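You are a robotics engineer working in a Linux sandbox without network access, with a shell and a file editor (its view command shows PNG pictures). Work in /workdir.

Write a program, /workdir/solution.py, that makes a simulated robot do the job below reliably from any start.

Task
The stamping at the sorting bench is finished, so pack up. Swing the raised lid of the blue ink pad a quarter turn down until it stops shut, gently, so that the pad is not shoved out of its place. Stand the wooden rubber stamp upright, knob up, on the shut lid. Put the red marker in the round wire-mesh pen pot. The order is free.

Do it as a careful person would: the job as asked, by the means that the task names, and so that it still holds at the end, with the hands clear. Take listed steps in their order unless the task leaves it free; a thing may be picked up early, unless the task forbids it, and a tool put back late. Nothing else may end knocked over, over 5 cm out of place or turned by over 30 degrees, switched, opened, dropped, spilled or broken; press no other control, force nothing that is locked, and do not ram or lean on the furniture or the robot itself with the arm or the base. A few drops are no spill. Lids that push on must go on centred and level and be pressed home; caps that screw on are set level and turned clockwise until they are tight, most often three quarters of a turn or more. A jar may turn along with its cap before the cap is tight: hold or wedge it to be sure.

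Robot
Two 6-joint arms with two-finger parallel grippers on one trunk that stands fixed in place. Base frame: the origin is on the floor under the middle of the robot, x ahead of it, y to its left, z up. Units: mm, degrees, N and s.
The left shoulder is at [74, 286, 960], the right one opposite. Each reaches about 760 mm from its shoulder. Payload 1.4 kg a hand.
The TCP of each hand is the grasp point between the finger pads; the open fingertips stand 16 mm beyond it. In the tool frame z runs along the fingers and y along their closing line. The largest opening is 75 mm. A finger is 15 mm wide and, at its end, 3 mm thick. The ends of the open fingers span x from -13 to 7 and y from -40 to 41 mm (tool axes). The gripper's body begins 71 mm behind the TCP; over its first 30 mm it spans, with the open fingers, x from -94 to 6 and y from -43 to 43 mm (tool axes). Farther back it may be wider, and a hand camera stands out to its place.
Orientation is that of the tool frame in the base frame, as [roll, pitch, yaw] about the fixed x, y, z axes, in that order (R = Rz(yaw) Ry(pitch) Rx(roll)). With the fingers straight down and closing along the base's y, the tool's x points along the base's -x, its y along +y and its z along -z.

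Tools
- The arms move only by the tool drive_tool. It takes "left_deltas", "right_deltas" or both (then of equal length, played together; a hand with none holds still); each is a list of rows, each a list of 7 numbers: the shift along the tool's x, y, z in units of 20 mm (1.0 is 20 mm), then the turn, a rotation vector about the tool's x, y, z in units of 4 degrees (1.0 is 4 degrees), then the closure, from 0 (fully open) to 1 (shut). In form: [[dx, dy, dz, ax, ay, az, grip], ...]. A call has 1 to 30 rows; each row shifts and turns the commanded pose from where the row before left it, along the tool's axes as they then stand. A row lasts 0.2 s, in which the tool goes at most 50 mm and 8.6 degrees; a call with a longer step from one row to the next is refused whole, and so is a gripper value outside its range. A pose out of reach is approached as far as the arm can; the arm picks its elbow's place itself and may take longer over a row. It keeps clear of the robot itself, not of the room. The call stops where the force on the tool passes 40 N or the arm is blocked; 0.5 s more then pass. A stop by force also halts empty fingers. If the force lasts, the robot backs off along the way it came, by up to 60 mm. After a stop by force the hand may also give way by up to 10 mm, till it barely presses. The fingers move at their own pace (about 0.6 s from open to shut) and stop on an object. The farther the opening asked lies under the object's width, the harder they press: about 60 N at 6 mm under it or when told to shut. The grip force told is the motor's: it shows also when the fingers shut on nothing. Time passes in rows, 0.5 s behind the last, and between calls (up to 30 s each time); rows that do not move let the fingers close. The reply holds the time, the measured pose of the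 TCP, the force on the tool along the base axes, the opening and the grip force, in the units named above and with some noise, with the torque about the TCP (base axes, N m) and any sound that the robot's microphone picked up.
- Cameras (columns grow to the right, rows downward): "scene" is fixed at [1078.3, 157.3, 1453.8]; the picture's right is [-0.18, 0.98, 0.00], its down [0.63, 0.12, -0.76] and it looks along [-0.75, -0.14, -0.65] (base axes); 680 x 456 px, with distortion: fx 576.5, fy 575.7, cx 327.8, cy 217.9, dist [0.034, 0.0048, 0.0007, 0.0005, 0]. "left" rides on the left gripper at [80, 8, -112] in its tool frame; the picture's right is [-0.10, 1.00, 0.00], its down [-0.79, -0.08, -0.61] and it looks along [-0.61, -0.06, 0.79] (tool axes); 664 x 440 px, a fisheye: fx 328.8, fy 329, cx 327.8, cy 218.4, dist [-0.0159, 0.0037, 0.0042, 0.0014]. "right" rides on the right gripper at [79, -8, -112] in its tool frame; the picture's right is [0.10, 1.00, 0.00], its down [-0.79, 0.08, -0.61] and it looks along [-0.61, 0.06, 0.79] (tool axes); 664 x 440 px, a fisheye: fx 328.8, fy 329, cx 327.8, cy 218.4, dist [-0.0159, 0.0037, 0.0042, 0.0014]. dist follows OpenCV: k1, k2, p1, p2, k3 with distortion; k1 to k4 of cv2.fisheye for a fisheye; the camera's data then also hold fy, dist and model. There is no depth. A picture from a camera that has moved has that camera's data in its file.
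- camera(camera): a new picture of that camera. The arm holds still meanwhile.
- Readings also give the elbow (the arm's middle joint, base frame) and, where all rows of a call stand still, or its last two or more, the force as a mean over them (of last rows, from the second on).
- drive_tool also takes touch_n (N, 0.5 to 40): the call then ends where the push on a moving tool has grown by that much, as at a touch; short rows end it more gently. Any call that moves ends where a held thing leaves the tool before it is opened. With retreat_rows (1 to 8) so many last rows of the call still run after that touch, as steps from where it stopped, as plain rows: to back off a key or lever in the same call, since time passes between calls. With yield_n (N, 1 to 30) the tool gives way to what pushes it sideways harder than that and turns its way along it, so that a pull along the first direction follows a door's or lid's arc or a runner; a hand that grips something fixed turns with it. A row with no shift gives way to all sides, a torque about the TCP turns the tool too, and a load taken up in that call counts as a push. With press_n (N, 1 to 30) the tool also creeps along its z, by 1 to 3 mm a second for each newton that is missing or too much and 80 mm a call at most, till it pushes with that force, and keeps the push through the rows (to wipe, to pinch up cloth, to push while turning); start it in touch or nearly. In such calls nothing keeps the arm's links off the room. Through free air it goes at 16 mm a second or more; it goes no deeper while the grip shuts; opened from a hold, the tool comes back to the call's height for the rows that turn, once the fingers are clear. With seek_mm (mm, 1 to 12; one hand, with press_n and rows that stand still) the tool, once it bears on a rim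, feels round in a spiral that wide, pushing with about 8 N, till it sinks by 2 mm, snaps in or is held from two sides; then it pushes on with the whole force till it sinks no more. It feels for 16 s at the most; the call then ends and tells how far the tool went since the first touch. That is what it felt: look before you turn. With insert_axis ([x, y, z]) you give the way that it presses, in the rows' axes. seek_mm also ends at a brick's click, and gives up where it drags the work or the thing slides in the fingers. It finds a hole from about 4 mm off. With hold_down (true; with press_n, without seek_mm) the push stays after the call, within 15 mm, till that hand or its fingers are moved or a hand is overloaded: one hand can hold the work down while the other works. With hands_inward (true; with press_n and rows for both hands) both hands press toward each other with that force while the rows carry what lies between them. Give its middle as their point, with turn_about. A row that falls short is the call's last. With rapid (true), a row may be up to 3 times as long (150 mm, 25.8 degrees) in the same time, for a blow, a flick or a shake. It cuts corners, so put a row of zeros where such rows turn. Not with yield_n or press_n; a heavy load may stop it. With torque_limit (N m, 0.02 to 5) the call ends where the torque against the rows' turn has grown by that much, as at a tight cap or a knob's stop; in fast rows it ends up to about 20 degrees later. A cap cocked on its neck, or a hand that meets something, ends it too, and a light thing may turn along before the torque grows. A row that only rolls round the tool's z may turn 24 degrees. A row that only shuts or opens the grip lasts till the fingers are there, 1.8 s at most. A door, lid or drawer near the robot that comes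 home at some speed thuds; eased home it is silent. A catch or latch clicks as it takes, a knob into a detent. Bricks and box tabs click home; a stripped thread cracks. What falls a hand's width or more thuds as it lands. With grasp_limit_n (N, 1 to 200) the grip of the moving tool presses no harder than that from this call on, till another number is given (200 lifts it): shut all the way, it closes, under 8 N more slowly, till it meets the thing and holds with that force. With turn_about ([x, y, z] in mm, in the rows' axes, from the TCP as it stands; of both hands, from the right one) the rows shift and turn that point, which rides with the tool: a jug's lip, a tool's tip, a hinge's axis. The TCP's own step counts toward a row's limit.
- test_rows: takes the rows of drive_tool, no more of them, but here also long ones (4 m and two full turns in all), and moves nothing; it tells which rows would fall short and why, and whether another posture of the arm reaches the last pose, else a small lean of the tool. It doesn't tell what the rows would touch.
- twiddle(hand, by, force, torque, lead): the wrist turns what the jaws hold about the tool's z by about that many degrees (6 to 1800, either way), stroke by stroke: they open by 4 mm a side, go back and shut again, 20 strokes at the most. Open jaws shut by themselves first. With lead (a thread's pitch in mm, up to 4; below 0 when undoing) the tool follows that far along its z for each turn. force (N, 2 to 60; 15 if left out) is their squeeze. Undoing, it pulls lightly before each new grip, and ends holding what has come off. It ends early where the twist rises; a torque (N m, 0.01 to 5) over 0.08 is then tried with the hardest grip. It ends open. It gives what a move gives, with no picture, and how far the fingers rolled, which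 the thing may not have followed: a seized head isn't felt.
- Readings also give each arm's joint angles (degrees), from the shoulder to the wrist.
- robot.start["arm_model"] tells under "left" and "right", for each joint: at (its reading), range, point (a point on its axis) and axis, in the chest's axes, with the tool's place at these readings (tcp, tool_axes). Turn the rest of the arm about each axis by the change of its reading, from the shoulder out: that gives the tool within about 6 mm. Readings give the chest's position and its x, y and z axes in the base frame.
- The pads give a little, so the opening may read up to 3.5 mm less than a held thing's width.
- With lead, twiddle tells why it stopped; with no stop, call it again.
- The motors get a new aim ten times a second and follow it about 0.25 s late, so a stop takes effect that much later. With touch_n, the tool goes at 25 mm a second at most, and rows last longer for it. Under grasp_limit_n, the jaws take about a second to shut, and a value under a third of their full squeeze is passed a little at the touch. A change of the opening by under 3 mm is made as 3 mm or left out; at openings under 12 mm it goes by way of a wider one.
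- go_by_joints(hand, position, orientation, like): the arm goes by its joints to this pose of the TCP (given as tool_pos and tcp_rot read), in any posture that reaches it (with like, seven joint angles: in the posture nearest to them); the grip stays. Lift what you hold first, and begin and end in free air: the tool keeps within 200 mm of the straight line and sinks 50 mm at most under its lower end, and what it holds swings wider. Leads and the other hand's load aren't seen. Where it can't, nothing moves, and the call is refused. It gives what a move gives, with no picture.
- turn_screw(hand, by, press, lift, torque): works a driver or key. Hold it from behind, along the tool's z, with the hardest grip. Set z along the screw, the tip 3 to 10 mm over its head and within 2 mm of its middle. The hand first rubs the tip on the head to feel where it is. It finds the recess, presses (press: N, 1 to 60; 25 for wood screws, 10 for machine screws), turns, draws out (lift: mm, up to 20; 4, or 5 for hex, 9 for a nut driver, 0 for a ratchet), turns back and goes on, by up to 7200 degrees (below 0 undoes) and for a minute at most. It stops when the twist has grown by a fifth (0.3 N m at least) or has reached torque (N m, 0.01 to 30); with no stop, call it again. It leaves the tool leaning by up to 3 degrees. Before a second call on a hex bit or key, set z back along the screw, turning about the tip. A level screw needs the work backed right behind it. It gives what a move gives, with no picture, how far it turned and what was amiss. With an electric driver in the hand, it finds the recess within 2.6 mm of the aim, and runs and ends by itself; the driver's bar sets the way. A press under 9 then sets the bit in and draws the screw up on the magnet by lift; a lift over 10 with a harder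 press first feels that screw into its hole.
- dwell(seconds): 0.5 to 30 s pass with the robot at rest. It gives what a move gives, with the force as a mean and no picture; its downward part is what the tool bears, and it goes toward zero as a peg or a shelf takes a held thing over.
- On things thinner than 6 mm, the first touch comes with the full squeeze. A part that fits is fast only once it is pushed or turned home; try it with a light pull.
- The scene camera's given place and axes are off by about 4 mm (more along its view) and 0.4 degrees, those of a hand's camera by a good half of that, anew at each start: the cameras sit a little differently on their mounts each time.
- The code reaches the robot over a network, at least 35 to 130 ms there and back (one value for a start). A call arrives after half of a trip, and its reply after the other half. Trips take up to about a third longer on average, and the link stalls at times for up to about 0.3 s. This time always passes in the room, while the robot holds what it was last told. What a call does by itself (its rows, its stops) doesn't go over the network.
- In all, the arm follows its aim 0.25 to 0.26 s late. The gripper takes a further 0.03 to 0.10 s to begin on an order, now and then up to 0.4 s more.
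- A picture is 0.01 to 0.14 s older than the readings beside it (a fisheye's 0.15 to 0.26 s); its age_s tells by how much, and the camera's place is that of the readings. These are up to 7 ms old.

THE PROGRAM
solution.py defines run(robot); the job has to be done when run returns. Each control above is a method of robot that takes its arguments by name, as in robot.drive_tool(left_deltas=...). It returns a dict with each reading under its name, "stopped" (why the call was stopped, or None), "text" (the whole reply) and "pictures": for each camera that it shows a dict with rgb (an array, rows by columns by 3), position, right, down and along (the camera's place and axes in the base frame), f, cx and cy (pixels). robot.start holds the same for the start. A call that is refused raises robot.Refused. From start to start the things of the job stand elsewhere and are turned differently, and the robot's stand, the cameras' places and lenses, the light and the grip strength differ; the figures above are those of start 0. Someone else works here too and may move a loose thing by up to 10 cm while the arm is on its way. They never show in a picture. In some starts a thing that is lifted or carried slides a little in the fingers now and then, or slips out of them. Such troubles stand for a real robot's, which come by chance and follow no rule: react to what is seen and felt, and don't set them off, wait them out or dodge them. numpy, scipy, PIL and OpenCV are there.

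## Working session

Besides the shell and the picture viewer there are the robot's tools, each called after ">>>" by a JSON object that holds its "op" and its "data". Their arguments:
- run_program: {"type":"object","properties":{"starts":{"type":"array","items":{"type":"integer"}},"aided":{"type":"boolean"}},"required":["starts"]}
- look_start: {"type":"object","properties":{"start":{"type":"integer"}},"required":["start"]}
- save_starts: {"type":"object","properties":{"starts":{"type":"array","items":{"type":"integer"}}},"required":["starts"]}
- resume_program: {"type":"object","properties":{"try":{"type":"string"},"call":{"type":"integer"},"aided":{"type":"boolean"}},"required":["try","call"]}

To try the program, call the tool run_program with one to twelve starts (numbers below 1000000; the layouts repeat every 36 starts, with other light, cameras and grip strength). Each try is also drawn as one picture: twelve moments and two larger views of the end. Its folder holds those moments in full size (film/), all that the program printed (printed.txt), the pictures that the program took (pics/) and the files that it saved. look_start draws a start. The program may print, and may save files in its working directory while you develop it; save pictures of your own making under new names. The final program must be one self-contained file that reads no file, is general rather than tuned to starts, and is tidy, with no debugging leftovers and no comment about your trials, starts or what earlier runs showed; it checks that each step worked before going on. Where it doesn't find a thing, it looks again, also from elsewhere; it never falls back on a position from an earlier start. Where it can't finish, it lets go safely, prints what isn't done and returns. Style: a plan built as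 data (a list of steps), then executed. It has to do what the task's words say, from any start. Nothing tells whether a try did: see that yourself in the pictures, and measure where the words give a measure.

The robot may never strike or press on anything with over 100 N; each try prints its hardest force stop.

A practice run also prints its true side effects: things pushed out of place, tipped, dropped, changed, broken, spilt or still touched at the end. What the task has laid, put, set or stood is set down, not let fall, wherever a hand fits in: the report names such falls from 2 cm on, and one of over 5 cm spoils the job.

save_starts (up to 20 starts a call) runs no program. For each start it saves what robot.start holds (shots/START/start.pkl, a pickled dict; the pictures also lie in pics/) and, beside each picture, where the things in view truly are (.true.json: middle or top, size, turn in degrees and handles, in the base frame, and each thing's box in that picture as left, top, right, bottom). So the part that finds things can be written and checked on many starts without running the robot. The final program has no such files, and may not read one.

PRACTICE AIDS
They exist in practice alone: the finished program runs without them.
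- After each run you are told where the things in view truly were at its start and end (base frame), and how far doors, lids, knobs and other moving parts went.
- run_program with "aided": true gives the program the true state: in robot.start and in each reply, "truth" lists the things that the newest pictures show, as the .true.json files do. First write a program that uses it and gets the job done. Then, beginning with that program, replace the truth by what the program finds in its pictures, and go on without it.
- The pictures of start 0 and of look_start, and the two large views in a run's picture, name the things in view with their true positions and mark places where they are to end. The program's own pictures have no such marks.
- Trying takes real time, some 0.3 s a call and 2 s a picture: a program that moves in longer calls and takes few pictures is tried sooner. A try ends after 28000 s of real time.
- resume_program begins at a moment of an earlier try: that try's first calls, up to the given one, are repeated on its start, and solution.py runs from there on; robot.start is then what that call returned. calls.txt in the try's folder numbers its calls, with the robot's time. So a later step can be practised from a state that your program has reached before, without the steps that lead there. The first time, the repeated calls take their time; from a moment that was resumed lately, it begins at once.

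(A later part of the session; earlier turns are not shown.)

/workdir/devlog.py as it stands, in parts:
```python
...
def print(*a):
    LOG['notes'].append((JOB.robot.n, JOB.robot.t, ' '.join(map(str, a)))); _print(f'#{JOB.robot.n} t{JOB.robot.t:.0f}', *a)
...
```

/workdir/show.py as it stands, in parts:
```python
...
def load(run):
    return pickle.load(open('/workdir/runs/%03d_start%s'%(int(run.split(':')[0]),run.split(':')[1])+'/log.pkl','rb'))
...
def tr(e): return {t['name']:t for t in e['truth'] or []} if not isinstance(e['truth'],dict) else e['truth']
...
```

>>> {"op": "run_program", "data": {"starts": [0,5,7,11,13,15,16,18,20,21,29,31], "aided": true}}

```text
start 0: the program ran to its end; ended at 186 s after 91 calls; force stops 0; side effects: none; picture: runs/053_start0/film.png
truly, at the start (base frame, mm): ink pad lid middle [424.0, -157.0, 764.0], turned to 85.0 degrees (shut 0.0, open 180.0); rubber stamp middle [567.0, -231.0, 759.0], turned 124.0 degrees; ink pad middle [463.0, -162.0, 726.0], turned 83.0 degrees; red marker middle [565.0, 55.0, 727.0], turned -90.0 degrees; pen pot middle [427.0, 309.0, 769.0], turned -148.0 degrees
truly, at the end (base frame, mm): ink pad lid middle [468.0, -155.0, 733.0], turned to -0.0 degrees (shut 0.0, open 180.0); rubber stamp middle [567.0, -231.0, 759.0], turned 124.0 degrees; ink pad middle [468.0, -155.0, 726.0], turned 86.0 degrees; red marker middle [565.0, 55.0, 727.0], turned -90.0 degrees; pen pot middle [427.0, 309.0, 769.0], turned -148.0 degrees; marker cap middle [631.0, 55.0, 727.0], turned -90.0 degrees; oblong transfer offcut middle [800.0, -277.0, 725.0], its own corners [[785.0, -252.0, 724.0], [787.0, -304.0, 724.0], [815.0, -303.0, 724.0], [813.0, -251.0, 724.0]],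 100% lying open; oblong clear tub middle [799.0, -9.0, 754.0], turned -92.0 degrees; pointed transfer offcut middle [836.0, -311.0, 724.0], its own corners [[821.0, -301.0, 724.0], [821.0, -301.0, 724.0], [847.0, -323.0, 724.0], [850.0, -302.0, 724.0]], 100% lying open
truly, parts that move: ink pad lid turns from 0 (shut) to 180 (open) degrees: 85 at the start, -0 to 180 on the way, -0 at the end
c11 at [ 34. 106.   6.] swivel 40 # 37 left lid 89.6 pad [-4.  3.] 27.0
c0 at [ 0. 30. 64.] swivel -24 # 60 right lid 82.6 pad [ 6. -3.] 3.0
end # 87 right lid -0.0 pad [ 8. -5.] 3.0

start 5: the program ran to its end; ended at 187 s after 89 calls; force stops 0; side effects: none; picture: runs/053_start5/film.png
truly, at the start (base frame, mm): ink pad lid middle [490.0, -53.0, 764.0], turned to 85.0 degrees (shut 0.0, open 180.0); rubber stamp middle [374.0, -112.0, 759.0], turned 70.0 degrees; ink pad middle [527.0, -40.0, 726.0], turned 109.0 degrees; red marker middle [515.0, 55.0, 727.0], turned -90.0 degrees; pen pot middle [574.0, 161.0, 769.0], turned 133.0 degrees; marker cap middle [581.0, 55.0, 727.0], turned -90.0 degrees
truly, at the end (base frame, mm): ink pad lid middle [539.0, -32.0, 733.0], turned to -0.0 degrees (shut 0.0, open 180.0); rubber stamp middle [374.0, -112.0, 759.0], turned 70.0 degrees; ink pad middle [539.0, -32.0, 726.0], turned 109.0 degrees; red marker middle [515.0, 55.0, 727.0], turned -90.0 degrees; pen pot middle [574.0, 161.0, 769.0], turned 133.0 degrees; marker cap middle [581.0, 55.0, 727.0], turned -90.0 degrees; oblong clear tub middle [749.0, -9.0, 754.0], turned -92.0 degrees; oblong transfer offcut middle [750.0, -277.0, 725.0], its own corners [[735.0, -252.0, 724.0], [737.0, -304.0, 724.0], [765.0, -303.0, 724.0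], [763.0, -251.0, 724.0]], 100% lying open; cut-out transfer middle [773.0, -261.0, 725.0], its own corners [[746.0, -236.0, 724.0], [747.0, -285.0, 726.0], [799.0, -267.0, 724.0], [799.0, -254.0, 724.0]], 100% lying open; yellow paper scrap middle [795.0, 172.0, 724.0], its own corners [[786.0, 176.0, 724.0], [793.0, 163.0, 724.0], [803.0, 169.0, 724.0], [796.0, 182.0, 724.0]], 100% lying open; yellow paper scrap middle [831.0, 158.0, 724.0], its own corners [[828.0, 167.0, 724.0], [823.0, 153.0, 724.0], [834.0, 149.0, 724.0], [839.0, 163.0, 724.0]], 100% lying open; peach lid middle [742.0, 278.0, 732.0], turned -90.0 degrees; pointed transfer offcut middle [786.0, -311.0, 724.0], its own corners [[771.0, -301.0, 724.0], [771.0, -301.0, 724.0], [797.0, -323.0, 724.0], [800.0, -302.0, 724.0]], 100% lying open; small blue button middle [872.0, 142.0, 729.0], turned -37.0 degrees; small blue button middle [872.0, 156.0, 729.0], turned -82.0 degrees; small blue button middle [872.0, 170.0, 729.0], turned -88.0 degrees
truly, parts that move: ink pad lid turns from 0 (shut) to 180 (open) degrees: 85 at the start, -0 to 180 on the way, -0 at the end
c13 at [ 34. 106.   6.] swivel 40 # 38 left lid 87.2 pad [2. 3.] 32.0
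c1 at [ 0. 30. 68.] swivel -33 # 57 left lid 83.7 pad [  3. -10.] 0.0
end # 85 right lid -0.0 pad [  3. -15.] 0.0

start 7: the program ran to its end; ended at 274 s after 126 calls; force stops 0; side effects: none; picture: runs/053_start7/film.png
truly, at the start (base frame, mm): ink pad lid middle [457.0, -124.0, 764.0], turned to 85.0 degrees (shut 0.0, open 180.0); rubber stamp middle [328.0, -165.0, 759.0], turned 150.0 degrees; ink pad middle [418.0, -126.0, 726.0], turned -87.0 degrees; red marker middle [465.0, 5.0, 727.0], turned -90.0 degrees; pen pot middle [500.0, 90.0, 769.0], turned 180.0 degrees; marker cap middle [531.0, 5.0, 727.0], turned -90.0 degrees
truly, at the end (base frame, mm): ink pad lid middle [414.0, -119.0, 733.0], turned to -0.0 degrees (shut 0.0, open 180.0); rubber stamp middle [336.0, -162.0, 759.0], turned 158.0 degrees; ink pad middle [414.0, -119.0, 726.0], turned -89.0 degrees; red marker middle [465.0, 5.0, 727.0], turned -90.0 degrees; pen pot middle [500.0, 90.0, 769.0], turned 180.0 degrees; marker cap middle [531.0, 5.0, 727.0], turned -90.0 degrees; oblong clear tub middle [699.0, -59.0, 754.0], turned -92.0 degrees; oblong transfer offcut middle [700.0, -327.0, 725.0], its own corners [[685.0, -302.0, 724.0], [687.0, -354.0, 724.0], [715.0, -353.0, 724.0], [713.0, -301.0, 724.0]], 100% lying open; cut-out transfer middle [723.0, -311.0, 725.0], its own corners [[696.0, -286.0, 724.0], [697.0, -335.0, 726.0], [749.0, -317.0, 724.0], [749.0, -304.0, 724.0]], 100% lying open; pointed transfer offcut middle [736.0, -361.0, 724.0], its own corners [[721.0, -351.0, 724.0], [721.0, -351.0, 724.0], [747.0, -373.0, 724.0], [750.0, -352.0, 724.0]], 100% lying open
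truly, parts that move: ink pad lid turns from 0 (shut) to 180 (open) degrees: 85 at the start, -0 to 180 on the way, -0 at the end
c20 at [-34. 106.   2.] swivel 70 # 43 right lid 180.0 pad [23. 45.] 69.0
c0 at [ 0. 30. 65.] swivel -72 # 46 right lid 180.0 pad [23. 45.] 69.0
#46 t111 setback: the ink pad is not as it was thought to be
#49 t122 setback: the lid is not seen to be shut
c7 at [  0. 106.   2.] swivel 10 # 76 right lid 85.3 pad [39. 37.] 81.0
c0 at [ 0. 30. 65.] swivel -83 # 94 right lid 82.8 pad [-7. -5.] -2.0
end # 120 right lid -0.0 pad [-7. -5.] -2.0

start 11: the program ran to its end; ended at 214 s after 92 calls; force stops 0; side effects: none; picture: runs/053_start11/film.png
truly, at the start (base frame, mm): ink pad lid middle [472.0, -87.0, 764.0], turned to 85.0 degrees (shut 0.0, open 180.0); rubber stamp middle [451.0, -308.0, 759.0], turned 70.0 degrees; ink pad middle [494.0, -119.0, 726.0], turned 34.0 degrees; red marker middle [565.0, 55.0, 727.0], turned -90.0 degrees; pen pot middle [415.0, 285.0, 769.0], turned -61.0 degrees
truly, at the end (base frame, mm): ink pad lid middle [453.0, -70.0, 723.0], turned to 180.0 degrees (shut 0.0, open 180.0); rubber stamp middle [446.0, -314.0, 759.0], turned 75.0 degrees; ink pad middle [490.0, -132.0, 726.0], turned 31.0 degrees; red marker middle [565.0, 55.0, 727.0], turned -90.0 degrees; pen pot middle [415.0, 285.0, 769.0], turned -61.0 degrees; marker cap middle [631.0, 55.0, 727.0], turned -90.0 degrees; oblong transfer offcut middle [800.0, -277.0, 725.0], its own corners [[785.0, -252.0, 724.0], [787.0, -304.0, 724.0], [815.0, -303.0, 724.0], [813.0, -251.0, 724.0]], 100% lying open; oblong clear tub middle [799.0, -9.0, 754.0], turned -92.0 degrees; cut-out transfer middle [823.0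, -261.0, 725.0], its own corners [[796.0, -236.0, 724.0], [797.0, -285.0, 726.0], [849.0, -267.0, 724.0], [849.0, -254.0, 724.0]], 100% lying open; pointed transfer offcut middle [836.0, -311.0, 724.0], its own corners [[821.0, -301.0, 724.0], [821.0, -301.0, 724.0], [847.0, -323.0, 724.0], [850.0, -302.0, 724.0]], 100% lying open
truly, parts that move: ink pad lid turns from 0 (shut) to 180 (open) degrees: 85 at the start, 85 to 180 on the way, 180 at the end
c7 at [-54.  82.   6.] swivel -10 # 37 right lid 180.0 pad [-3. -6.] -6.0
c0 at [ 0. 30. 64.] swivel 12 # 40 right lid 180.0 pad [-3. -6.] -6.0
#40 t85 setback: the ink pad is not as it was thought to be
#43 t96 setback: the lid is not seen to be shut
c12 at [-54.  82.   5.] swivel 0 # 71 right lid 180.0 pad [-11.  -9.] -3.0
c0 at [ 0. 30. 66.] swivel 8 # 74 right lid 180.0 pad [-11.  -9.] -3.0
#74 t169 setback: the ink pad is not as it was thought to be
#77 t180 setback: the lid is not seen to be shut
c10 at [-54.  82.   6.] swivel 0 # 81 right lid 180.0 pad [-11.  -9.] -3.0
#81 t194 setback: the ink pad is not as it was thought to be
#85 t209 setback: the lid is not seen to be shut
end # 85 right lid 180.0 pad [-11.  -9.] -3.0

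start 13: the program ran to its end; ended at 38 s after 15 calls; force stops 0; side effects: none; picture: runs/053_start13/film.png
truly, at the start (base frame, mm): ink pad lid middle [202.0, -490.0, 764.0], turned to 85.0 degrees (shut 0.0, open 180.0); rubber stamp middle [139.0, -519.0, 759.0], turned -116.0 degrees; ink pad middle [223.0, -457.0, 726.0], turned 147.0 degrees; red marker middle [403.0, -325.0, 727.0], turned -135.0 degrees; pen pot middle [467.0, -70.0, 769.0], turned 7.0 degrees; marker cap middle [450.0, -372.0, 727.0], turned -135.0 degrees; oblong clear tub middle [523.0, -536.0, 754.0], turned -137.0 degrees
truly, at the end (base frame, mm): ink pad lid middle [190.0, -509.0, 755.0], turned to 123.3 degrees (shut 0.0, open 180.0); rubber stamp middle [138.0, -519.0, 759.0], turned -116.0 degrees; ink pad middle [223.0, -457.0, 726.0], turned 147.0 degrees; red marker middle [403.0, -325.0, 727.0], turned -135.0 degrees; pen pot middle [467.0, -70.0, 769.0], turned 7.0 degrees; oblong transfer offcut middle [335.0, -727.0, 725.0], its own corners [[342.0, -698.0, 724.0], [307.0, -736.0, 724.0], [327.0, -755.0, 724.0], [363.0, -717.0, 724.0]], 100% lying open; cut-out transfer middle [363.0, -731.0, 725.0], its own corners [[361.0, -695.0, 724.0], [327.0, -730.0, 726.0], [376.0, -753.0, 724.0], [385.0, -744.0, 724.0]], 100% lying open; marker cap middle [450.0, -372.0, 727.0], turned -135.0 degrees; oblong clear tub middle [523.0, -536.0, 754.0], turned -137.0 degrees; pointed transfer offcut middle [337.0, -776.0, 724.0], its own corners [[333.0, -758.0, 724.0], [333.0, -758.0, 724.0], [335.0, -792.0, 724.0], [352.0, -779.0, 724.0]], 100% lying open
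truly, parts that move: ink pad lid turns from 0 (shut) to 180 (open) degrees: 85 at the start, 85 to 123.3 on the way, 123.3 at the end
not flat 123.3

start 15: the program ran to its end; ended at 132 s after 53 calls; force stops 0; side effects: none; picture: runs/053_start15/film.png
truly, at the start (base frame, mm): ink pad lid middle [357.0, -416.0, 764.0], turned to 85.0 degrees (shut 0.0, open 180.0); rubber stamp middle [264.0, -460.0, 759.0], turned 74.0 degrees; ink pad middle [353.0, -377.0, 726.0], turned -173.0 degrees; red marker middle [438.0, -290.0, 727.0], turned -135.0 degrees; pen pot middle [499.0, -8.0, 769.0], turned -156.0 degrees; marker cap middle [485.0, -337.0, 727.0], turned -135.0 degrees; oblong clear tub middle [559.0, -501.0, 754.0], turned -137.0 degrees; oblong transfer offcut middle [370.0, -691.0, 725.0], its own corners [[377.0, -663.0, 724.0], [342.0, -701.0, 724.0], [362.0, -720.0, 724.0], [398.0, -682.0, 724.0]], 100% lying open; cut-out transfer middle [398.0, -696.0, 725.0], its own corners [[396.0, -659.0, 724.0], [362.0, -695.0, 726.0], [412.0, -718.0, 724.0], [420.0, -709.0, 724.0]], 100% lying open; large black button middle [621.0, -433.0, 730.0], turned -112.0 degrees; pointed transfer offcut middle [372.0, -740.0, 724.0], its own corners [[368.0, -723.0, 724.0], [368.0, -723.0, 724.0], [371.0, -756.0, 724.0], [388.0, -744.0, 724.0]], 100% lying open
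truly, at the end (base frame, mm): ink pad lid middle [361.0, -450.0, 723.0], turned to 180.0 degrees (shut 0.0, open 180.0); rubber stamp middle [264.0, -460.0, 759.0], turned 74.0 degrees; ink pad middle [353.0, -378.0, 726.0], turned -173.0 degrees; red marker middle [438.0, -290.0, 727.0], turned -135.0 degrees; pen pot middle [499.0, -8.0, 769.0], turned -156.0 degrees; marker cap middle [485.0, -337.0, 727.0], turned -135.0 degrees; oblong clear tub middle [561.0, -500.0, 754.0], turned -138.0 degrees; oblong transfer offcut middle [370.0, -691.0, 725.0], its own corners [[377.0, -663.0, 724.0], [342.0, -701.0, 724.0], [362.0, -720.0, 724.0], [398.0, -682.0, 724.0]], 100% lying open; large black button middle [624.0, -433.0, 730.0], turned -113.0 degrees; cut-out transfer middle [398.0, -696.0, 725.0], its own corners [[396.0, -659.0, 724.0], [362.0, -695.0, 726.0], [412.0, -718.0, 724.0], [420.0, -709.0, 724.0]], 100% lying open; pointed transfer offcut middle [372.0, -740.0, 724.0], its own corners [[368.0, -723.0, 724.0], [368.0, -723.0, 724.0], [371.0, -756.0, 724.0], [388.0, -744.0, 724.0]], 100% lying open; coral bowl middle [568.0, -724.0, 763.0], turned -135.0 degrees; low clear tub middle [687.0, -621.0, 750.0], turned -135.0 degrees
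truly, parts that move: ink pad lid turns from 0 (shut) to 180 (open) degrees: 85 at the start, 85 to 180 on the way, 180 at the end
c44 at [-54.  82.   6.] swivel 60 # 19 right lid 180.0 pad [0. 0.] 0.0
#19 t46 setback: the right hand has come down on something
#22 t54 setback: the lid is not seen to be shut
c28 at [-54.  82.   6.] swivel 20 # 32 right lid 180.0 pad [0. 0.] 0.0
#32 t86 setback: the right hand has come down on something
#35 t93 setback: the lid is not seen to be shut
c36 at [-54.  82.   6.] swivel 20 # 45 right lid 180.0 pad [0. 0.] 0.0
#45 t120 setback: the right hand has come down on something
#48 t128 setback: the lid is not seen to be shut
end # 48 right lid 180.0 pad [0. 0.] 0.0

start 16: the program ran to its end; ended at 177 s after 90 calls; force stops 0; side effects: ink pad was pushed out of place; picture: runs/053_start16/film.png
truly, at the start (base frame, mm): ink pad lid middle [546.0, -148.0, 764.0], turned to 85.0 degrees (shut 0.0, open 180.0); rubber stamp middle [427.0, -262.0, 759.0], turned 146.0 degrees; ink pad middle [572.0, -119.0, 726.0], turned 138.0 degrees; red marker middle [565.0, 55.0, 727.0], turned -90.0 degrees; pen pot middle [448.0, 184.0, 769.0], turned -180.0 degrees
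truly, at the end (base frame, mm): ink pad lid middle [505.0, -56.0, 733.0], turned to -0.0 degrees (shut 0.0, open 180.0); rubber stamp middle [427.0, -262.0, 759.0], turned 146.0 degrees; ink pad middle [505.0, -56.0, 726.0], turned 154.0 degrees; red marker middle [565.0, 55.0, 727.0], turned -90.0 degrees; pen pot middle [448.0, 188.0, 769.0], turned 178.0 degrees; marker cap middle [631.0, 55.0, 727.0], turned -90.0 degrees; oblong clear tub middle [799.0, -9.0, 754.0], turned -92.0 degrees; oblong transfer offcut middle [800.0, -277.0, 725.0], its own corners [[785.0, -252.0, 724.0], [787.0, -304.0, 724.0], [815.0, -303.0, 724.0], [813.0, -251.0, 724.0]], 100% lying open; cut-out transfer middle [823.0, -261.0, 725.0], its own corners [[796.0, -236.0, 724.0], [797.0, -285.0, 726.0], [849.0, -267.0, 724.0], [849.0, -254.0, 724.0]], 100% lying open; pointed transfer offcut middle [836.0, -311.0, 724.0], its own corners [[821.0, -301.0, 724.0], [821.0, -301.0, 724.0], [847.0, -323.0, 724.0], [850.0, -302.0, 724.0]], 100% lying open
truly, parts that move: ink pad lid turns from 0 (shut) to 180 (open) degrees: 85 at the start, -0 to 180 on the way, -0 at the end
c7 at [  0. 106.   6.] swivel 10 # 35 left lid 89.1 pad [8. 3.] 5.0
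c0 at [ 0. 30. 65.] swivel -5 # 58 right lid 87.1 pad [ -0. -10.] 1.0
end # 86 right lid -0.0 pad [ -2. -13.] 1.0

start 18: the program ran to its end; ended at 202 s after 104 calls; force stops 0; side effects: ink pad was pushed out of place; picture: runs/053_start18/film.png
truly, at the start (base frame, mm): ink pad lid middle [468.0, -172.0, 764.0], turned to 85.0 degrees (shut 0.0, open 180.0); rubber stamp middle [332.0, -325.0, 759.0], turned -75.0 degrees; ink pad middle [429.0, -174.0, 726.0], turned -87.0 degrees; red marker middle [465.0, 5.0, 727.0], turned -90.0 degrees; pen pot middle [350.0, 139.0, 769.0], turned -155.0 degrees; marker cap middle [531.0, 5.0, 727.0], turned -90.0 degrees
truly, at the end (base frame, mm): ink pad lid middle [451.0, -103.0, 733.0], turned to -0.0 degrees (shut 0.0, open 180.0); rubber stamp middle [332.0, -325.0, 759.0], turned -75.0 degrees; ink pad middle [451.0, -103.0, 726.0], turned -111.0 degrees; red marker middle [465.0, 5.0, 727.0], turned -90.0 degrees; pen pot middle [350.0, 139.0, 769.0], turned -155.0 degrees; marker cap middle [531.0, 5.0, 727.0], turned -90.0 degrees; oblong clear tub middle [699.0, -59.0, 754.0], turned -92.0 degrees; oblong transfer offcut middle [700.0, -327.0, 725.0], its own corners [[685.0, -302.0, 724.0], [687.0, -354.0, 724.0], [715.0, -353.0, 724.0], [713.0, -301.0, 724.0]], 100% lying open; cut-out transfer middle [723.0, -311.0, 725.0], its own corners [[696.0, -286.0, 724.0], [697.0, -335.0, 726.0], [749.0, -317.0, 724.0], [749.0, -304.0, 724.0]], 100% lying open; pointed transfer offcut middle [736.0, -361.0, 724.0], its own corners [[721.0, -351.0, 724.0], [721.0, -351.0, 724.0], [747.0, -373.0, 724.0], [750.0, -352.0, 724.0]], 100% lying open; peach lid middle [692.0, 228.0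, 732.0], turned -90.0 degrees; coral bowl middle [864.0, -211.0, 763.0], turned -90.0 degrees
truly, parts that move: ink pad lid turns from 0 (shut) to 180 (open) degrees: 85 at the start, -0 to 180 on the way, -0 at the end
c13 at [-34. 106.   2.] swivel -40 # 40 right lid 87.1 pad [  2. -13.] -38.0
c0 at [ 0. 30. 64.] swivel 37 # 67 right lid 77.4 pad [-70.  25.] -25.0
end # 100 right lid -0.0 pad [-70.  25.] -24.0

start 20: the program ran to its end; ended at 171 s after 87 calls; force stops 0; side effects: none; picture: runs/053_start20/film.png
truly, at the start (base frame, mm): ink pad lid middle [297.0, -400.0, 764.0], turned to 85.0 degrees (shut 0.0, open 180.0); rubber stamp middle [166.0, -522.0, 759.0], turned 46.0 degrees; ink pad middle [277.0, -433.0, 726.0], turned -32.0 degrees; red marker middle [403.0, -325.0, 727.0], turned -135.0 degrees; pen pot middle [453.0, -42.0, 769.0], turned -102.0 degrees; marker cap middle [450.0, -372.0, 727.0], turned -135.0 degrees; oblong clear tub middle [523.0, -536.0, 754.0], turned -137.0 degrees
truly, at the end (base frame, mm): ink pad lid middle [278.0, -423.0, 733.0], turned to -0.0 degrees (shut 0.0, open 180.0); rubber stamp middle [166.0, -522.0, 759.0], turned 46.0 degrees; ink pad middle [278.0, -423.0, 726.0], turned -32.0 degrees; red marker middle [403.0, -325.0, 727.0], turned -135.0 degrees; pen pot middle [453.0, -42.0, 769.0], turned -102.0 degrees; marker cap middle [450.0, -372.0, 727.0], turned -135.0 degrees; oblong clear tub middle [523.0, -536.0, 754.0], turned -137.0 degrees; oblong transfer offcut middle [335.0, -727.0, 725.0], its own corners [[342.0, -698.0, 724.0], [307.0, -736.0, 724.0], [327.0, -755.0, 724.0], [363.0, -717.0, 724.0]], 100% lying open; cut-out transfer middle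 [363.0, -731.0, 725.0], its own corners [[361.0, -695.0, 724.0], [327.0, -730.0, 726.0], [376.0, -753.0, 724.0], [385.0, -744.0, 724.0]], 100% lying open; pointed transfer offcut middle [337.0, -776.0, 724.0], its own corners [[333.0, -758.0, 724.0], [333.0, -758.0, 724.0], [335.0, -792.0, 724.0], [352.0, -779.0, 724.0]], 100% lying open; yellow paper scrap middle [684.0, -440.0, 724.0], its own corners [[680.0, -431.0, 724.0], [676.0, -445.0, 724.0], [688.0, -449.0, 724.0], [691.0, -434.0, 724.0]], 100% lying open; coral bowl middle [533.0, -760.0, 763.0], turned -135.0 degrees; yellow paper scrap middle [700.0, -476.0, 724.0], its own corners [[704.0, -467.0, 724.0], [690.0, -474.0, 724.0], [695.0, -484.0, 724.0], [709.0, -478.0, 724.0]], 100% lying open
truly, parts that move: ink pad lid turns from 0 (shut) to 180 (open) degrees: 85 at the start, -0 to 180 on the way, -0 at the end
c14 at [54. 82.  6.] swivel -20 # 37 right lid 82.2 pad [2. 7.] -22.0
c0 at [ 0. 30. 64.] swivel 22 # 56 right lid 77.1 pad [-4.  9.] 0.0
end # 83 right lid -0.0 pad [-4.  9.] 0.0

start 21: the program ran to its end; ended at 140 s after 69 calls; force stops 0; side effects: none; picture: runs/053_start21/film.png
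truly, at the start (base frame, mm): ink pad lid middle [560.0, -74.0, 764.0], turned to 85.0 degrees (shut 0.0, open 180.0); rubber stamp middle [536.0, -239.0, 759.0], turned -96.0 degrees; ink pad middle [584.0, -43.0, 726.0], turned 142.0 degrees; red marker middle [565.0, 55.0, 727.0], turned -90.0 degrees; pen pot middle [476.0, 330.0, 769.0], turned -85.0 degrees; marker cap middle [631.0, 55.0, 727.0], turned -90.0 degrees
truly, at the end (base frame, mm): ink pad lid middle [581.0, -50.0, 733.0], turned to -0.0 degrees (shut 0.0, open 180.0); rubber stamp middle [536.0, -239.0, 759.0], turned -96.0 degrees; ink pad middle [581.0, -50.0, 726.0], turned 137.0 degrees; red marker middle [565.0, 55.0, 727.0], turned -90.0 degrees; pen pot middle [476.0, 330.0, 769.0], turned -85.0 degrees; marker cap middle [631.0, 55.0, 727.0], turned -90.0 degrees; oblong clear tub middle [799.0, -9.0, 754.0], turned -92.0 degrees; oblong transfer offcut middle [800.0, -277.0, 725.0], its own corners [[785.0, -252.0, 724.0], [787.0, -304.0, 724.0], [815.0, -303.0, 724.0], [813.0, -251.0, 724.0]], 100% lying open; cut-out transfer middle [824.0, -261.0, 725.0], its own corners [[797.0, -236.0, 724.0], [797.0, -285.0, 726.0], [849.0, -267.0, 724.0], [849.0, -254.0, 724.0]], 100% lying open; pointed transfer offcut middle [836.0, -311.0, 724.0], its own corners [[821.0, -301.0, 724.0], [821.0, -301.0, 724.0], [847.0, -323.0, 724.0], [850.0, -302.0, 724.0]], 100% lying open; coral bowl middle [964.0, -161.0, 763.0], turned -90.0 degrees; yellow paper scrap middle [881.0, 158.0, 724.0], its own corners [[878.0, 167.0, 724.0], [873.0, 153.0, 724.0], [884.0, 149.0, 724.0], [889.0, 163.0, 724.0]], 100% lying open
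truly, parts that move: ink pad lid turns from 0 (shut) to 180 (open) degrees: 85 at the start, -0 to 180 on the way, -0 at the end
c3 at [ 34. 106.   5.] swivel 0 # 35 left lid 83.8 pad [-4.  4.] -5.0
end # 66 right lid -0.0 pad [-2.  6.] -5.0

start 29: the program ran to its end; ended at 249 s after 100 calls; force stops 0; side effects: ink pad was pushed out of place; picture: runs/053_start29/film.png
truly, at the start (base frame, mm): ink pad lid middle [448.0, -245.0, 764.0], turned to 85.0 degrees (shut 0.0, open 180.0); rubber stamp middle [352.0, -193.0, 759.0], turned -131.0 degrees; ink pad middle [483.0, -227.0, 726.0], turned 117.0 degrees; red marker middle [515.0, 55.0, 727.0], turned -90.0 degrees; pen pot middle [517.0, 140.0, 769.0], turned -131.0 degrees; marker cap middle [581.0, 55.0, 727.0], turned -90.0 degrees
truly, at the end (base frame, mm): ink pad lid middle [449.0, -221.0, 764.0], turned to 71.2 degrees (shut 0.0, open 180.0); rubber stamp middle [349.0, -193.0, 759.0], turned -131.0 degrees; ink pad middle [457.0, -192.0, 726.0], turned 166.0 degrees; red marker middle [515.0, 55.0, 727.0], turned -90.0 degrees; pen pot middle [517.0, 140.0, 769.0], turned -131.0 degrees; marker cap middle [581.0, 55.0, 727.0], turned -90.0 degrees; oblong transfer offcut middle [750.0, -277.0, 725.0], its own corners [[735.0, -252.0, 724.0], [737.0, -304.0, 724.0], [765.0, -303.0, 724.0], [763.0, -251.0, 724.0]], 100% lying open; cut-out transfer middle [773.0, -261.0, 725.0], its own corners [[746.0, -236.0, 724.0], [747.0, -285.0, 726.0], [799.0, -267.0, 724.0], [799.0, -254.0, 724.0]], 100% lying open; oblong clear tub middle [749.0, -9.0, 754.0], turned -92.0 degrees; pointed transfer offcut middle [786.0, -311.0, 724.0], its own corners [[771.0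, -301.0, 724.0], [771.0, -301.0, 724.0], [797.0, -323.0, 724.0], [800.0, -302.0, 724.0]], 100% lying open; blank grey slip middle [743.0, -493.0, 731.0], its own corners [[731.0, -466.0, 730.0], [734.0, -521.0, 730.0], [755.0, -520.0, 730.0], [752.0, -465.0, 729.0]], 100% lying open
truly, parts that move: ink pad lid turns from 0 (shut) to 180 (open) degrees: 85 at the start, 56.5 to 180 on the way, 71.2 at the end; large catalogue cover turns from 0 (shut) to 178 (open) degrees: -0 at the start, -0 to -0 on the way, -0 at the end
c2026 at [ 34. 106.   5.] swivel 40 # 13 left lid 180.0 pad [0. 0.] 0.0
#13 t32 setback: there is no free way to take hold of the lid
#16 t43 setback: the lid is not seen to be shut
c30 at [-54.  82.   5.] swivel 70 # 45 right lid 180.0 pad [47. -1.] 66.0
c0 at [ 0. 30. 64.] swivel -74 # 48 right lid 180.0 pad [47. -1.] 66.0
#48 t112 setback: the ink pad is not as it was thought to be
#51 t122 setback: the lid is not seen to be shut
c10 at [ 34. 106.   5.] swivel 0 # 82 right lid 71.2 pad [43.  6.] 49.0
c0 at [ 0. 30. 66.] swivel -67 # 85 right lid 71.2 pad [43.  6.] 49.0
#85 t193 setback: the ink pad is not where it was
#85 t193 setback: the ink pad was not found
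#93 t245 setback: the lid is not seen to be shut
end # 93 right lid 71.2 pad [43.  6.] 49.0

start 31: the program ran to its end; ended at 161 s after 46 calls; force stops 0; side effects: none; picture: runs/053_start31/film.png
truly, at the start (base frame, mm): ink pad lid middle [569.0, -226.0, 764.0], turned to 85.0 degrees (shut 0.0, open 180.0); rubber stamp middle [371.0, -265.0, 759.0], turned 0.0 degrees; ink pad middle [537.0, -204.0, 726.0], turned -125.0 degrees; red marker middle [515.0, 55.0, 727.0], turned -90.0 degrees; pen pot middle [486.0, 292.0, 769.0], turned -129.0 degrees; marker cap middle [581.0, 55.0, 727.0], turned -90.0 degrees
truly, at the end (base frame, mm): ink pad lid middle [613.0, -302.0, 726.0], turned to 175.3 degrees (shut 0.0, open 180.0); rubber stamp middle [371.0, -265.0, 759.0], turned 0.0 degrees; ink pad middle [551.0, -264.0, 726.0], turned -122.0 degrees; red marker middle [515.0, 55.0, 727.0], turned -90.0 degrees; pen pot middle [486.0, 292.0, 769.0], turned -129.0 degrees; oblong transfer offcut middle [750.0, -277.0, 725.0], its own corners [[735.0, -252.0, 724.0], [737.0, -304.0, 724.0], [765.0, -303.0, 724.0], [763.0, -251.0, 724.0]], 100% lying open; cut-out transfer middle [773.0, -261.0, 725.0], its own corners [[746.0, -236.0, 724.0], [747.0, -285.0, 726.0], [799.0, -267.0, 724.0], [799.0, -254.0, 724.0]], 100% lying open; pointed transfer offcut middle [786.0, -311.0, 724.0], its own corners [[771.0, -301.0, 724.0], [771.0, -301.0, 724.0], [797.0, -323.0, 724.0], [800.0, -302.0, 724.0]], 100% lying open; blank grey slip middle [743.0, -493.0, 731.0], its own corners [[731.0, -466.0, 730.0], [734.0, -521.0, 730.0], [755.0, -520.0, 730.0], [752.0, -465.0, 729.0]], 100% lying open; marker cap middle [581.0, 55.0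, 727.0], turned -90.0 degrees; oblong clear tub middle [749.0, -9.0, 754.0], turned -92.0 degrees
truly, parts that move: ink pad lid turns from 0 (shut) to 180 (open) degrees: 85 at the start, 85 to 176.7 on the way, 175.3 at the end; large catalogue cover turns from 0 (shut) to 178 (open) degrees: -0 at the start, -0 to -0 on the way, -0 at the end
c23 at [  0. 106.   5.] swivel -50 # 16 right lid 175.3 pad [40. 45.] 3.0
#16 t41 setback: the ink pad is not where it was
#23 t90 setback: the lid is not seen to be shut
c42 at [ 34. 106.   4.] swivel 50 # 28 right lid 175.3 pad [40. 45.] 3.0
#28 t106 setback: the ink pad is not as it was thought to be
#32 t123 setback: the lid is not seen to be shut
c43 at [ 34. 106.   4.] swivel 50 # 37 right lid 175.3 pad [40. 45.] 3.0
#37 t140 setback: the ink pad is not as it was thought to be
#41 t157 setback: the lid is not seen to be shut
end # 41 right lid 175.3 pad [40. 45.] 3.0
```

```bash
cd /workdir; cat hist.py | head -30; python hist.py 53:16 0 90 pad,lid | head -40; python hist.py 53:18 38 70 pad,lid
```

```text
from show import *
L=load(sys.argv[1]); lo,hi=map(int,sys.argv[2:4]); names=sys.argv[4].split(',')
for e in L['views']:
    if lo<=e['n']<=hi:
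        T=tr(e); print(e['n'],round(e['t'],1),e['cam'],(e['where'] or [''])[-1],[(t['centre'],t.get('yaw',t.get('now')),t.get('tilt','')) for n in names for k,t in T.items() if k.endswith(n)])
10 26.6 scene glance [([497.0, -67.0, 726.0], 153.0, 0), ([464.0, -132.0, 723.0], 180.0, '')]
12 35.8 scene glance [([497.0, -67.0, 726.0], 153.0, 0), ([464.0, -132.0, 723.0], 180.0, '')]
13 35.8 left look [([497.0, -67.0, 726.0], 153.0, 0), ([464.0, -132.0, 723.0], 180.0, '')]
16 46.0 scene glance [([497.0, -67.0, 726.0], 153.0, 0), ([464.0, -132.0, 723.0], 180.0, '')]
17 46.0 left confirm [([497.0, -67.0, 726.0], 153.0, 0), ([464.0, -132.0, 723.0], 180.0, '')]
20 51.9 scene glance [([497.0, -67.0, 726.0], 153.0, 0), ([464.0, -132.0, 723.0], 180.0, '')]
21 51.9 left confirm [([497.0, -67.0, 726.0], 153.0, 0), ([464.0, -132.0, 723.0], 180.0, '')]
38 88.8 scene glance [([489.0, -66.0, 726.0], 158.0, 0), ([474.0, -105.0, 764.0], 89.1, '')]
39 88.8 right look [([489.0, -66.0, 726.0], 158.0, 0), ([474.0, -105.0, 764.0], 89.1, '')]
42 97.8 scene glance [([489.0, -66.0, 726.0], 158.0, 0), ([474.0, -105.0, 764.0], 89.1, '')]
43 97.8 right confirm [([489.0, -66.0, 726.0], 158.0, 0), ([474.0, -105.0, 764.0], 89.1, '')]
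45 103.1 scene glance [([489.0, -66.0, 726.0], 158.0, 0), ([474.0, -105.0, 764.0], 89.1, '')]
46 103.1 right confirm [([489.0, -66.0, 726.0], 158.0, 0), ([474.0, -105.0, 764.0], 89.1, '')]
60 125.7 scene glance [([502.0, -58.0, 726.0], 154.0, 0), ([484.0, -94.0, 764.0], 87.1, '')]
61 125.7 right look [([502.0, -58.0, 726.0], 154.0, 0), ([484.0, -94.0, 764.0], 87.1, '')]
63 133.1 scene glance [([502.0, -58.0, 726.0], 154.0, 0), ([484.0, -94.0, 764.0], 87.1, '')]
64 133.1 right confirm [([502.0, -58.0, 726.0], 154.0, 0), ([484.0, -94.0, 764.0], 87.1, '')]
67 140.0 scene glance [([502.0, -58.0, 726.0], 154.0, 0), ([484.0, -94.0, 764.0], 87.1, '')]
68 140.0 right confirm [([502.0, -58.0, 726.0], 154.0, 0), ([484.0, -94.0, 764.0], 87.1, '')]
71 146.3 scene glance [([502.0, -58.0, 726.0], 154.0, 0), ([484.0, -94.0, 764.0], 87.1, '')]
72 146.3 right confirm [([502.0, -58.0, 726.0], 154.0, 0), ([484.0, -94.0, 764.0], 87.1, '')]
84 166.3 scene glance [([505.0, -56.0, 726.0], 154.0, 0), ([505.0, -56.0, 733.0], -0.0, ''), ([792.0, 278.0, 732.0], -90.0, 0)]
86 171.0 right check_lid [([505.0, -56.0, 726.0], 154.0, 0), ([505.0, -56.0, 733.0], -0.0, '')]
42 96.0 scene glance [([417.0, -177.0, 726.0], -125.0, 0), ([450.0, -200.0, 764.0], 87.1, '')]
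43 96.0 right look [([417.0, -177.0, 726.0], -125.0, 0), ([450.0, -200.0, 764.0], 87.1, '')]
46 105.1 scene glance [([417.0, -177.0, 726.0], -125.0, 0), ([450.0, -200.0, 764.0], 87.1, '')]
47 105.1 right confirm [([417.0, -177.0, 726.0], -125.0, 0), ([450.0, -200.0, 764.0], 87.1, '')]
49 110.4 scene glance [([417.0, -177.0, 726.0], -125.0, 0), ([450.0, -200.0, 764.0], 87.1, '')]
50 110.4 right confirm [([417.0, -177.0, 726.0], -125.0, 0), ([450.0, -200.0, 764.0], 87.1, '')]
69 141.3 scene glance [([451.0, -103.0, 726.0], -112.0, 0), ([483.0, -116.0, 764.0], 77.4, '')]
70 141.3 right look [([451.0, -103.0, 726.0], -112.0, 0), ([483.0, -116.0, 764.0], 77.4, '')]
```

```bash
cd /workdir; python show.py 53:11 moves 10 38; python show.py 53:15 moves 8 20; python show.py 53:18 moves 41 68
```

```text
11 34.5 r 19 lead_pad/face/travel [396.3, -71.4, 838.1] lag [-1.3, -0.7, 0.8] 0.9 F [-2, -5, 0] w 74.5  
14 42.8 r 4 approach/travel/grip [397.5, -70.5, 838.4] lag [-0.1, 0.2, 1.1] 0.5 F [0, -2, 0] w 28.5  
15 44.3 r 3 lead_pad/approach/travel [396.4, -71.1, 793.1] lag [2.7, 1.9, 5.7] 0.8 F [-1, -1, 4] w 28.5  
18 49.5 r 3 lead_pad/approach/settle [393.4, -74.5, 762.2] lag [1.7, 0.8, 3.4] 0.7 F [-1, -3, 2] w 28.5  
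21 54.5 r 2 lead_pad/approach/lower [394.0, -74.0, 754.4] lag [1.5, 0.6, 3.6] 0.7 F [-2, -2, 2] w 28.5  
22 55.3 r 1 lead_pad/approach/lower [392.9, -74.2, 748.5] lag [0.5, 0.0, 3.4] 0.5 F [-2, -2, 2] w 28.5  
23 56.2 r 1 lead_pad/approach/lower [393.4, -74.3, 745.1] lag [0.6, -0.6, 3.7] 0.5 F [-3, -5, 3] w 28.5  
24 57.0 r 1 lead_pad/approach/lower [392.2, -74.4, 742.4] lag [-0.8, -1.3, 3.9] 0.5 F [-3, -3, 2] w 28.5  
25 57.9 r 1 lead_pad/approach/lower [393.8, -73.5, 738.5] lag [0.1, -1.0, 3.0] 0.4 F [-2, -2, 1] w 28.5  
26 58.7 r 1 lead_pad/approach/lower [394.6, -73.0, 737.6] lag [0.8, -0.4, 5.1] 0.5 F [-2, -2, 2] w 28.5  
27 59.5 r 1 lead_pad/approach/lower [396.4, -71.4, 737.2] lag [2.5, 1.3, 7.7] 0.9 F [-3, -3, 4] w 28.5  
28 60.3 r 1 lead_pad/approach/lower [397.3, -71.4, 736.7] lag [3.3, 1.4, 10.2] 1.3 F [-2, -3, 3] w 28.5  
29 61.2 r 1 lead_pad/approach/lower [399.7, -70.7, 736.3] lag [5.6, 2.2, 12.8] 1.9 F [-2, -3, 6] w 28.5  
30 62.0 r 1 lead_pad/approach/lower [402.9, -70.2, 735.7] lag [8.7, 2.8, 15.2] 2.7 F [-2, -4, 6] w 28.5  
31 63.1 r 2 lead_pad/approach/lower [400.4, -73.3, 737.0] lag [6.1, -0.2, 4.3] 2.0 F [-1, 0, 2] w 28.5  
32 66.2 r 2 raise_lid/lead_pad/grip [397.8, -74.6, 737.4] lag [3.5, -1.5, 4.7] 1.5 F [2, 2, 0] w 2.3  
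33 72.2 r 27 do/raise_lid/lead_pad [435.1, -124.0, 783.9] lag [1.8, 4.3, 12.6] 1.6 F [-6, 2, 4] w 2.3  
34 73.5 r 2 raise_lid/lead_pad/grip [435.0, -125.0, 777.4] lag [1.7, 3.3, 6.1] 0.8 F [-2, 1, 2] w 18.3  
35 74.3 r 1 raise_lid/lead_pad/grip [435.0, -125.0, 777.3] lag [1.7, 3.3, 6.0] 0.8 F [-2, 1, 2] w 18.3  
36 76.3 r 7 do/raise_lid/lead_pad [447.2, -157.7, 796.0] lag [1.4, 1.8, 3.0] 0.8 F [-5, 1, 2] w 18.3  
37 78.6 r 8 raise_lid/lead_pad/withdraw [445.8, -157.8, 857.6] lag [-0.0, 1.8, -7.4] 0.9 F [2, 0, -2] w 18.3  
38 85.1 r 27 lead_pad/face/travel [475.4, -139.8, 891.7] lag [-1.5, -1.1, -8.6] 1.5 F [4, 0, -2] w 74.9  
8 21.3 r 10 do/retire/travel [233.9, -506.8, 1016.7] lag [0.2, 0.0, -3.3] 0.7 F [3, -1, 0] w 0.0  
11 28.2 r 16 lead_pad/face/travel [290.9, -475.2, 838.8] lag [-0.1, -0.2, 0.1] 1.0 F [-3, 4, 1] w 75.0  
14 37.2 r 4 approach/travel/grip [291.1, -475.0, 838.8] lag [0.1, 0.0, 0.1] 0.7 F [0, 2, 1] w 27.9  
15 39.1 r 6 lead_pad/approach/travel [410.1, -475.9, 792.5] lag [-4.3, -3.1, 6.4] 0.6 F [-5, 1, 2] w 27.9  
18 44.6 r 3 lead_pad/approach/settle [416.7, -474.6, 793.6] lag [-8.6, -12.7, 35.2] 2.1 F [-11, 1, 12] w 27.3  
19 46.5 r 7 lead_pad/approach/settle [416.5, -475.8, 796.3] lag [-0.2, -1.2, 2.7] 0.3 F [3, -3, -1] w 27.9  
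41 96.0 r 21 lead_pad/face/travel [455.3, -195.8, 903.6] lag [-2.8, 0.6, 1.0] 0.5 F [-7, -2, -1] w 74.9  
44 103.7 r 4 approach/travel/grip [456.6, -195.6, 903.4] lag [-1.5, 0.8, 0.8] 0.4 F [-2, -2, -1] w 49.7  
45 105.1 r 3 lead_pad/approach/travel [452.1, -195.5, 855.8] lag [0.7, 2.4, 4.0] 1.1 F [-4, -2, 2] w 49.7  
48 110.4 r 3 lead_pad/approach/settle [449.4, -196.3, 825.7] lag [2.3, 3.0, 3.7] 1.0 F [0, 0, 2] w 49.7  
51 115.8 r 2 lead_pad/approach/settle [444.7, -200.0, 811.0] lag [1.2, 1.9, 1.1] 0.5 F [2, 1, 1] w 49.7  
52 116.7 r 1 lead_pad/approach/settle [444.4, -200.2, 808.7] lag [-1.0, 0.9, -3.9] 0.7 F [1, 2, 0] w 49.7  
53 117.6 r 1 lead_pad/approach/settle [444.9, -200.0, 811.9] lag [-2.7, 0.2, -5.7] 0.7 F [8, 2, -1] w 49.7  
54 118.4 r 1 lead_pad/approach/settle [444.8, -200.0, 812.6] lag [-4.5, -0.6, -6.8] 0.9 F [-1, 0, -2] w 49.7  
55 119.2 r 1 lead_pad/approach/settle [448.2, -198.5, 815.7] lag [-3.0, 0.1, -4.7] 0.7 F [-2, 0, -1] w 49.7  
56 120.1 r 1 lead_pad/approach/settle [448.8, -198.5, 815.6] lag [-0.8, 0.9, -2.8] 0.3 F [2, 0, 0] w 49.7  
57 121.1 r 2 lead_pad/approach/settle [449.8, -199.0, 807.2] lag [2.4, 1.1, 4.7] 1.0 F [-2, 0, 2] w 49.7  
58 121.9 r 1 lead_pad/approach/settle [442.8, -200.5, 795.2] lag [-1.4, -0.1, 0.2] 0.2 F [-5, 0, 0] w 49.7  
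59 122.8 r 1 lead_pad/approach/settle [444.7, -200.1, 795.3] lag [-3.3, -1.0, -4.1] 0.7 F [1, 0, -1] w 49.7  
60 123.6 r 1 lead_pad/approach/settle [446.3, -199.5, 797.0] lag [-3.7, -1.3, -6.8] 1.0 F [3, 1, 0] w 49.7  
61 124.4 r 1 lead_pad/approach/settle [446.6, -199.1, 798.5] lag [-3.7, -1.1, -8.0] 1.1 F [2, 2, -2] w 49.7  
62 128.0 r 2 do/lead_pad/grip [447.5, -199.2, 800.8] lag [-2.8, -1.2, -5.7] 0.7 F [1, 1, 0] w 10.1  
63 130.7 r 10 attempt/do/lead_pad [456.6, -175.4, 801.7] lag [0.4, -2.6, -4.8] 1.0 F [4, 0, -2] w 9.7  
64 131.9 r 2 do/lead_pad/grip [454.9, -175.9, 801.2] lag [-1.3, -3.1, -5.3] 1.2 F [1, 0, -1] w 39.6  
65 132.7 r 1 do/lead_pad/grip [455.0, -175.8, 801.3] lag [-1.2, -3.0, -5.2] 1.2 F [1, 0, -1] w 39.6  
66 134.8 r 7 attempt/do/lead_pad [447.8, -174.4, 837.1] lag [-2.0, -4.0, -8.8] 1.0 F [1, 0, -2] w 39.6  
67 136.2 r 4 do/lead_pad/withdraw [447.5, -174.4, 868.2] lag [-2.2, -3.9, -9.7] 1.0 F [0, 0, -3] w 39.6  
68 141.3 r 20 shut_lid/face/travel [408.7, -172.3, 878.8] lag [-1.1, 0.4, -4.8] 0.5 F [3, 2, 0] w 74.5  
```

```bash
cd /workdir; ls runs/053_start16 runs/053_start16/film; grep -rl "out of place" runs 2>/dev/null | head; cat runs/053_start16/calls.txt | head -14; python - <<'EOF'
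from show import *
import glob
for d in sorted(glob.glob('runs/04[0-9]_*')+glob.glob('runs/05[0-9]_*')):
    try: L=pickle.load(open(d+'/log.pkl','rb'))
    except Exception: continue
    seq=[]
    for e in L['views']:
        if not e.get('truth'): continue
        T=tr(e)
        if 'ink pad' in T:
            c=np.array(T['ink pad']['centre'][:2]); s=(e['n'],c,T['ink pad']['yaw'],T.get('ink pad lid',{}).get('now'))
            if not seq or np.linalg.norm(c-seq[-1][1])>3: seq.append(s)
    if any(np.linalg.norm(b[1]-a[1])>40 for a,b in zip(seq,seq[1:])): print(d,[(n,c.round().astype(int).tolist(),round(y),l) for n,c,y,l in seq])
EOF
```

```text
runs/053_start16:
calls.txt
film
film.png
log.pkl
pics
printed.txt
solution.py

runs/053_start16/film:
00_0s.png
01_15s.png
02_27s.png
03_44s.png
04_52s.png
05_78s.png
06_89s.png
07_103s.png
08_123s.png
09_133s.png
10_166s.png
11_177s.png
1 0.1 s camera
2 4.6 s drive_tool
3 8.3 s drive_tool
4 10.3 s drive_tool
5 15.4 s drive_tool
6 20.2 s drive_tool
7 22.0 s drive_tool
8 26.6 s drive_tool
9 26.8 s camera
10 26.9 s camera
11 26.9 s camera
12 35.8 s drive_tool
13 35.9 s camera
14 37.2 s camera
runs/040_start5 [(3, [527, -40], 109, 85.0), (16, [563, -127], 93, 86.2), (44, [566, -126], 93, -0.0), (246, [562, -126], 91, -0.0), (267, [565, -125], 92, -0.0)]
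runs/040_start7 [(3, [418, -126], -87, 85.0), (18, [417, -177], -79, 86.2)]
runs/041_start10 [(3, [596, -149], 86, 85.0), (16, [590, -196], 79, 85.4), (17, [584, -244], 71, 85.5), (200, [593, -243], 74, -0.0)]
runs/041_start5 [(3, [527, -40], 109, 85.0), (16, [558, -115], 96, 86.2)]
runs/041_start9 [(3, [496, -94], 2, 85.0), (16, [438, -110], -6, 103.9), (17, [403, -121], -18, 180.0), (45, [408, -117], -17, 180.0), (96, [412, -112], -16, 28.9)]
runs/044_start42 [(3, [462, -84], -125, 85.0), (21, [388, -141], -108, 180.0)]
runs/050_start50 [(3, [538, -245], 179, 85.0), (17, [490, -191], -170, 180.0), (85, [489, -188], -170, 179.9), (165, [488, -185], -170, 180.0), (306, [486, -182], -169, 180.0)]
runs/050_start61 [(2, [530, -181], -145, 85.0), (21, [458, -153], -133, 180.0)]
runs/050_start62 [(3, [477, -46], -171, 85.0), (17, [531, -20], 180, 93.1), (43, [535, -17], -180, -0.0)]
runs/052_start11 [(11, [494, -118], 34, 180.0), (44, [521, -145], 39, 180.0), (48, [569, -167], 47, 180.0)]
runs/053_start18 [(12, [430, -174], -87, 180.0), (42, [417, -177], -125, 87.1), (69, [451, -103], -112, 77.4)]
runs/053_start29 [(9, [482, -227], 117, 180.0), (47, [462, -185], -177, 180.0), (84, [457, -192], 166, 71.2)]
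runs/053_start31 [(9, [537, -205], -125, 176.7), (15, [551, -264], -122, 175.3)]
runs/053_start7 [(12, [419, -126], -87, 180.0), (45, [465, -147], -18, 180.0), (78, [458, -163], -6, 85.3), (96, [414, -119], -89, 82.8)]
```

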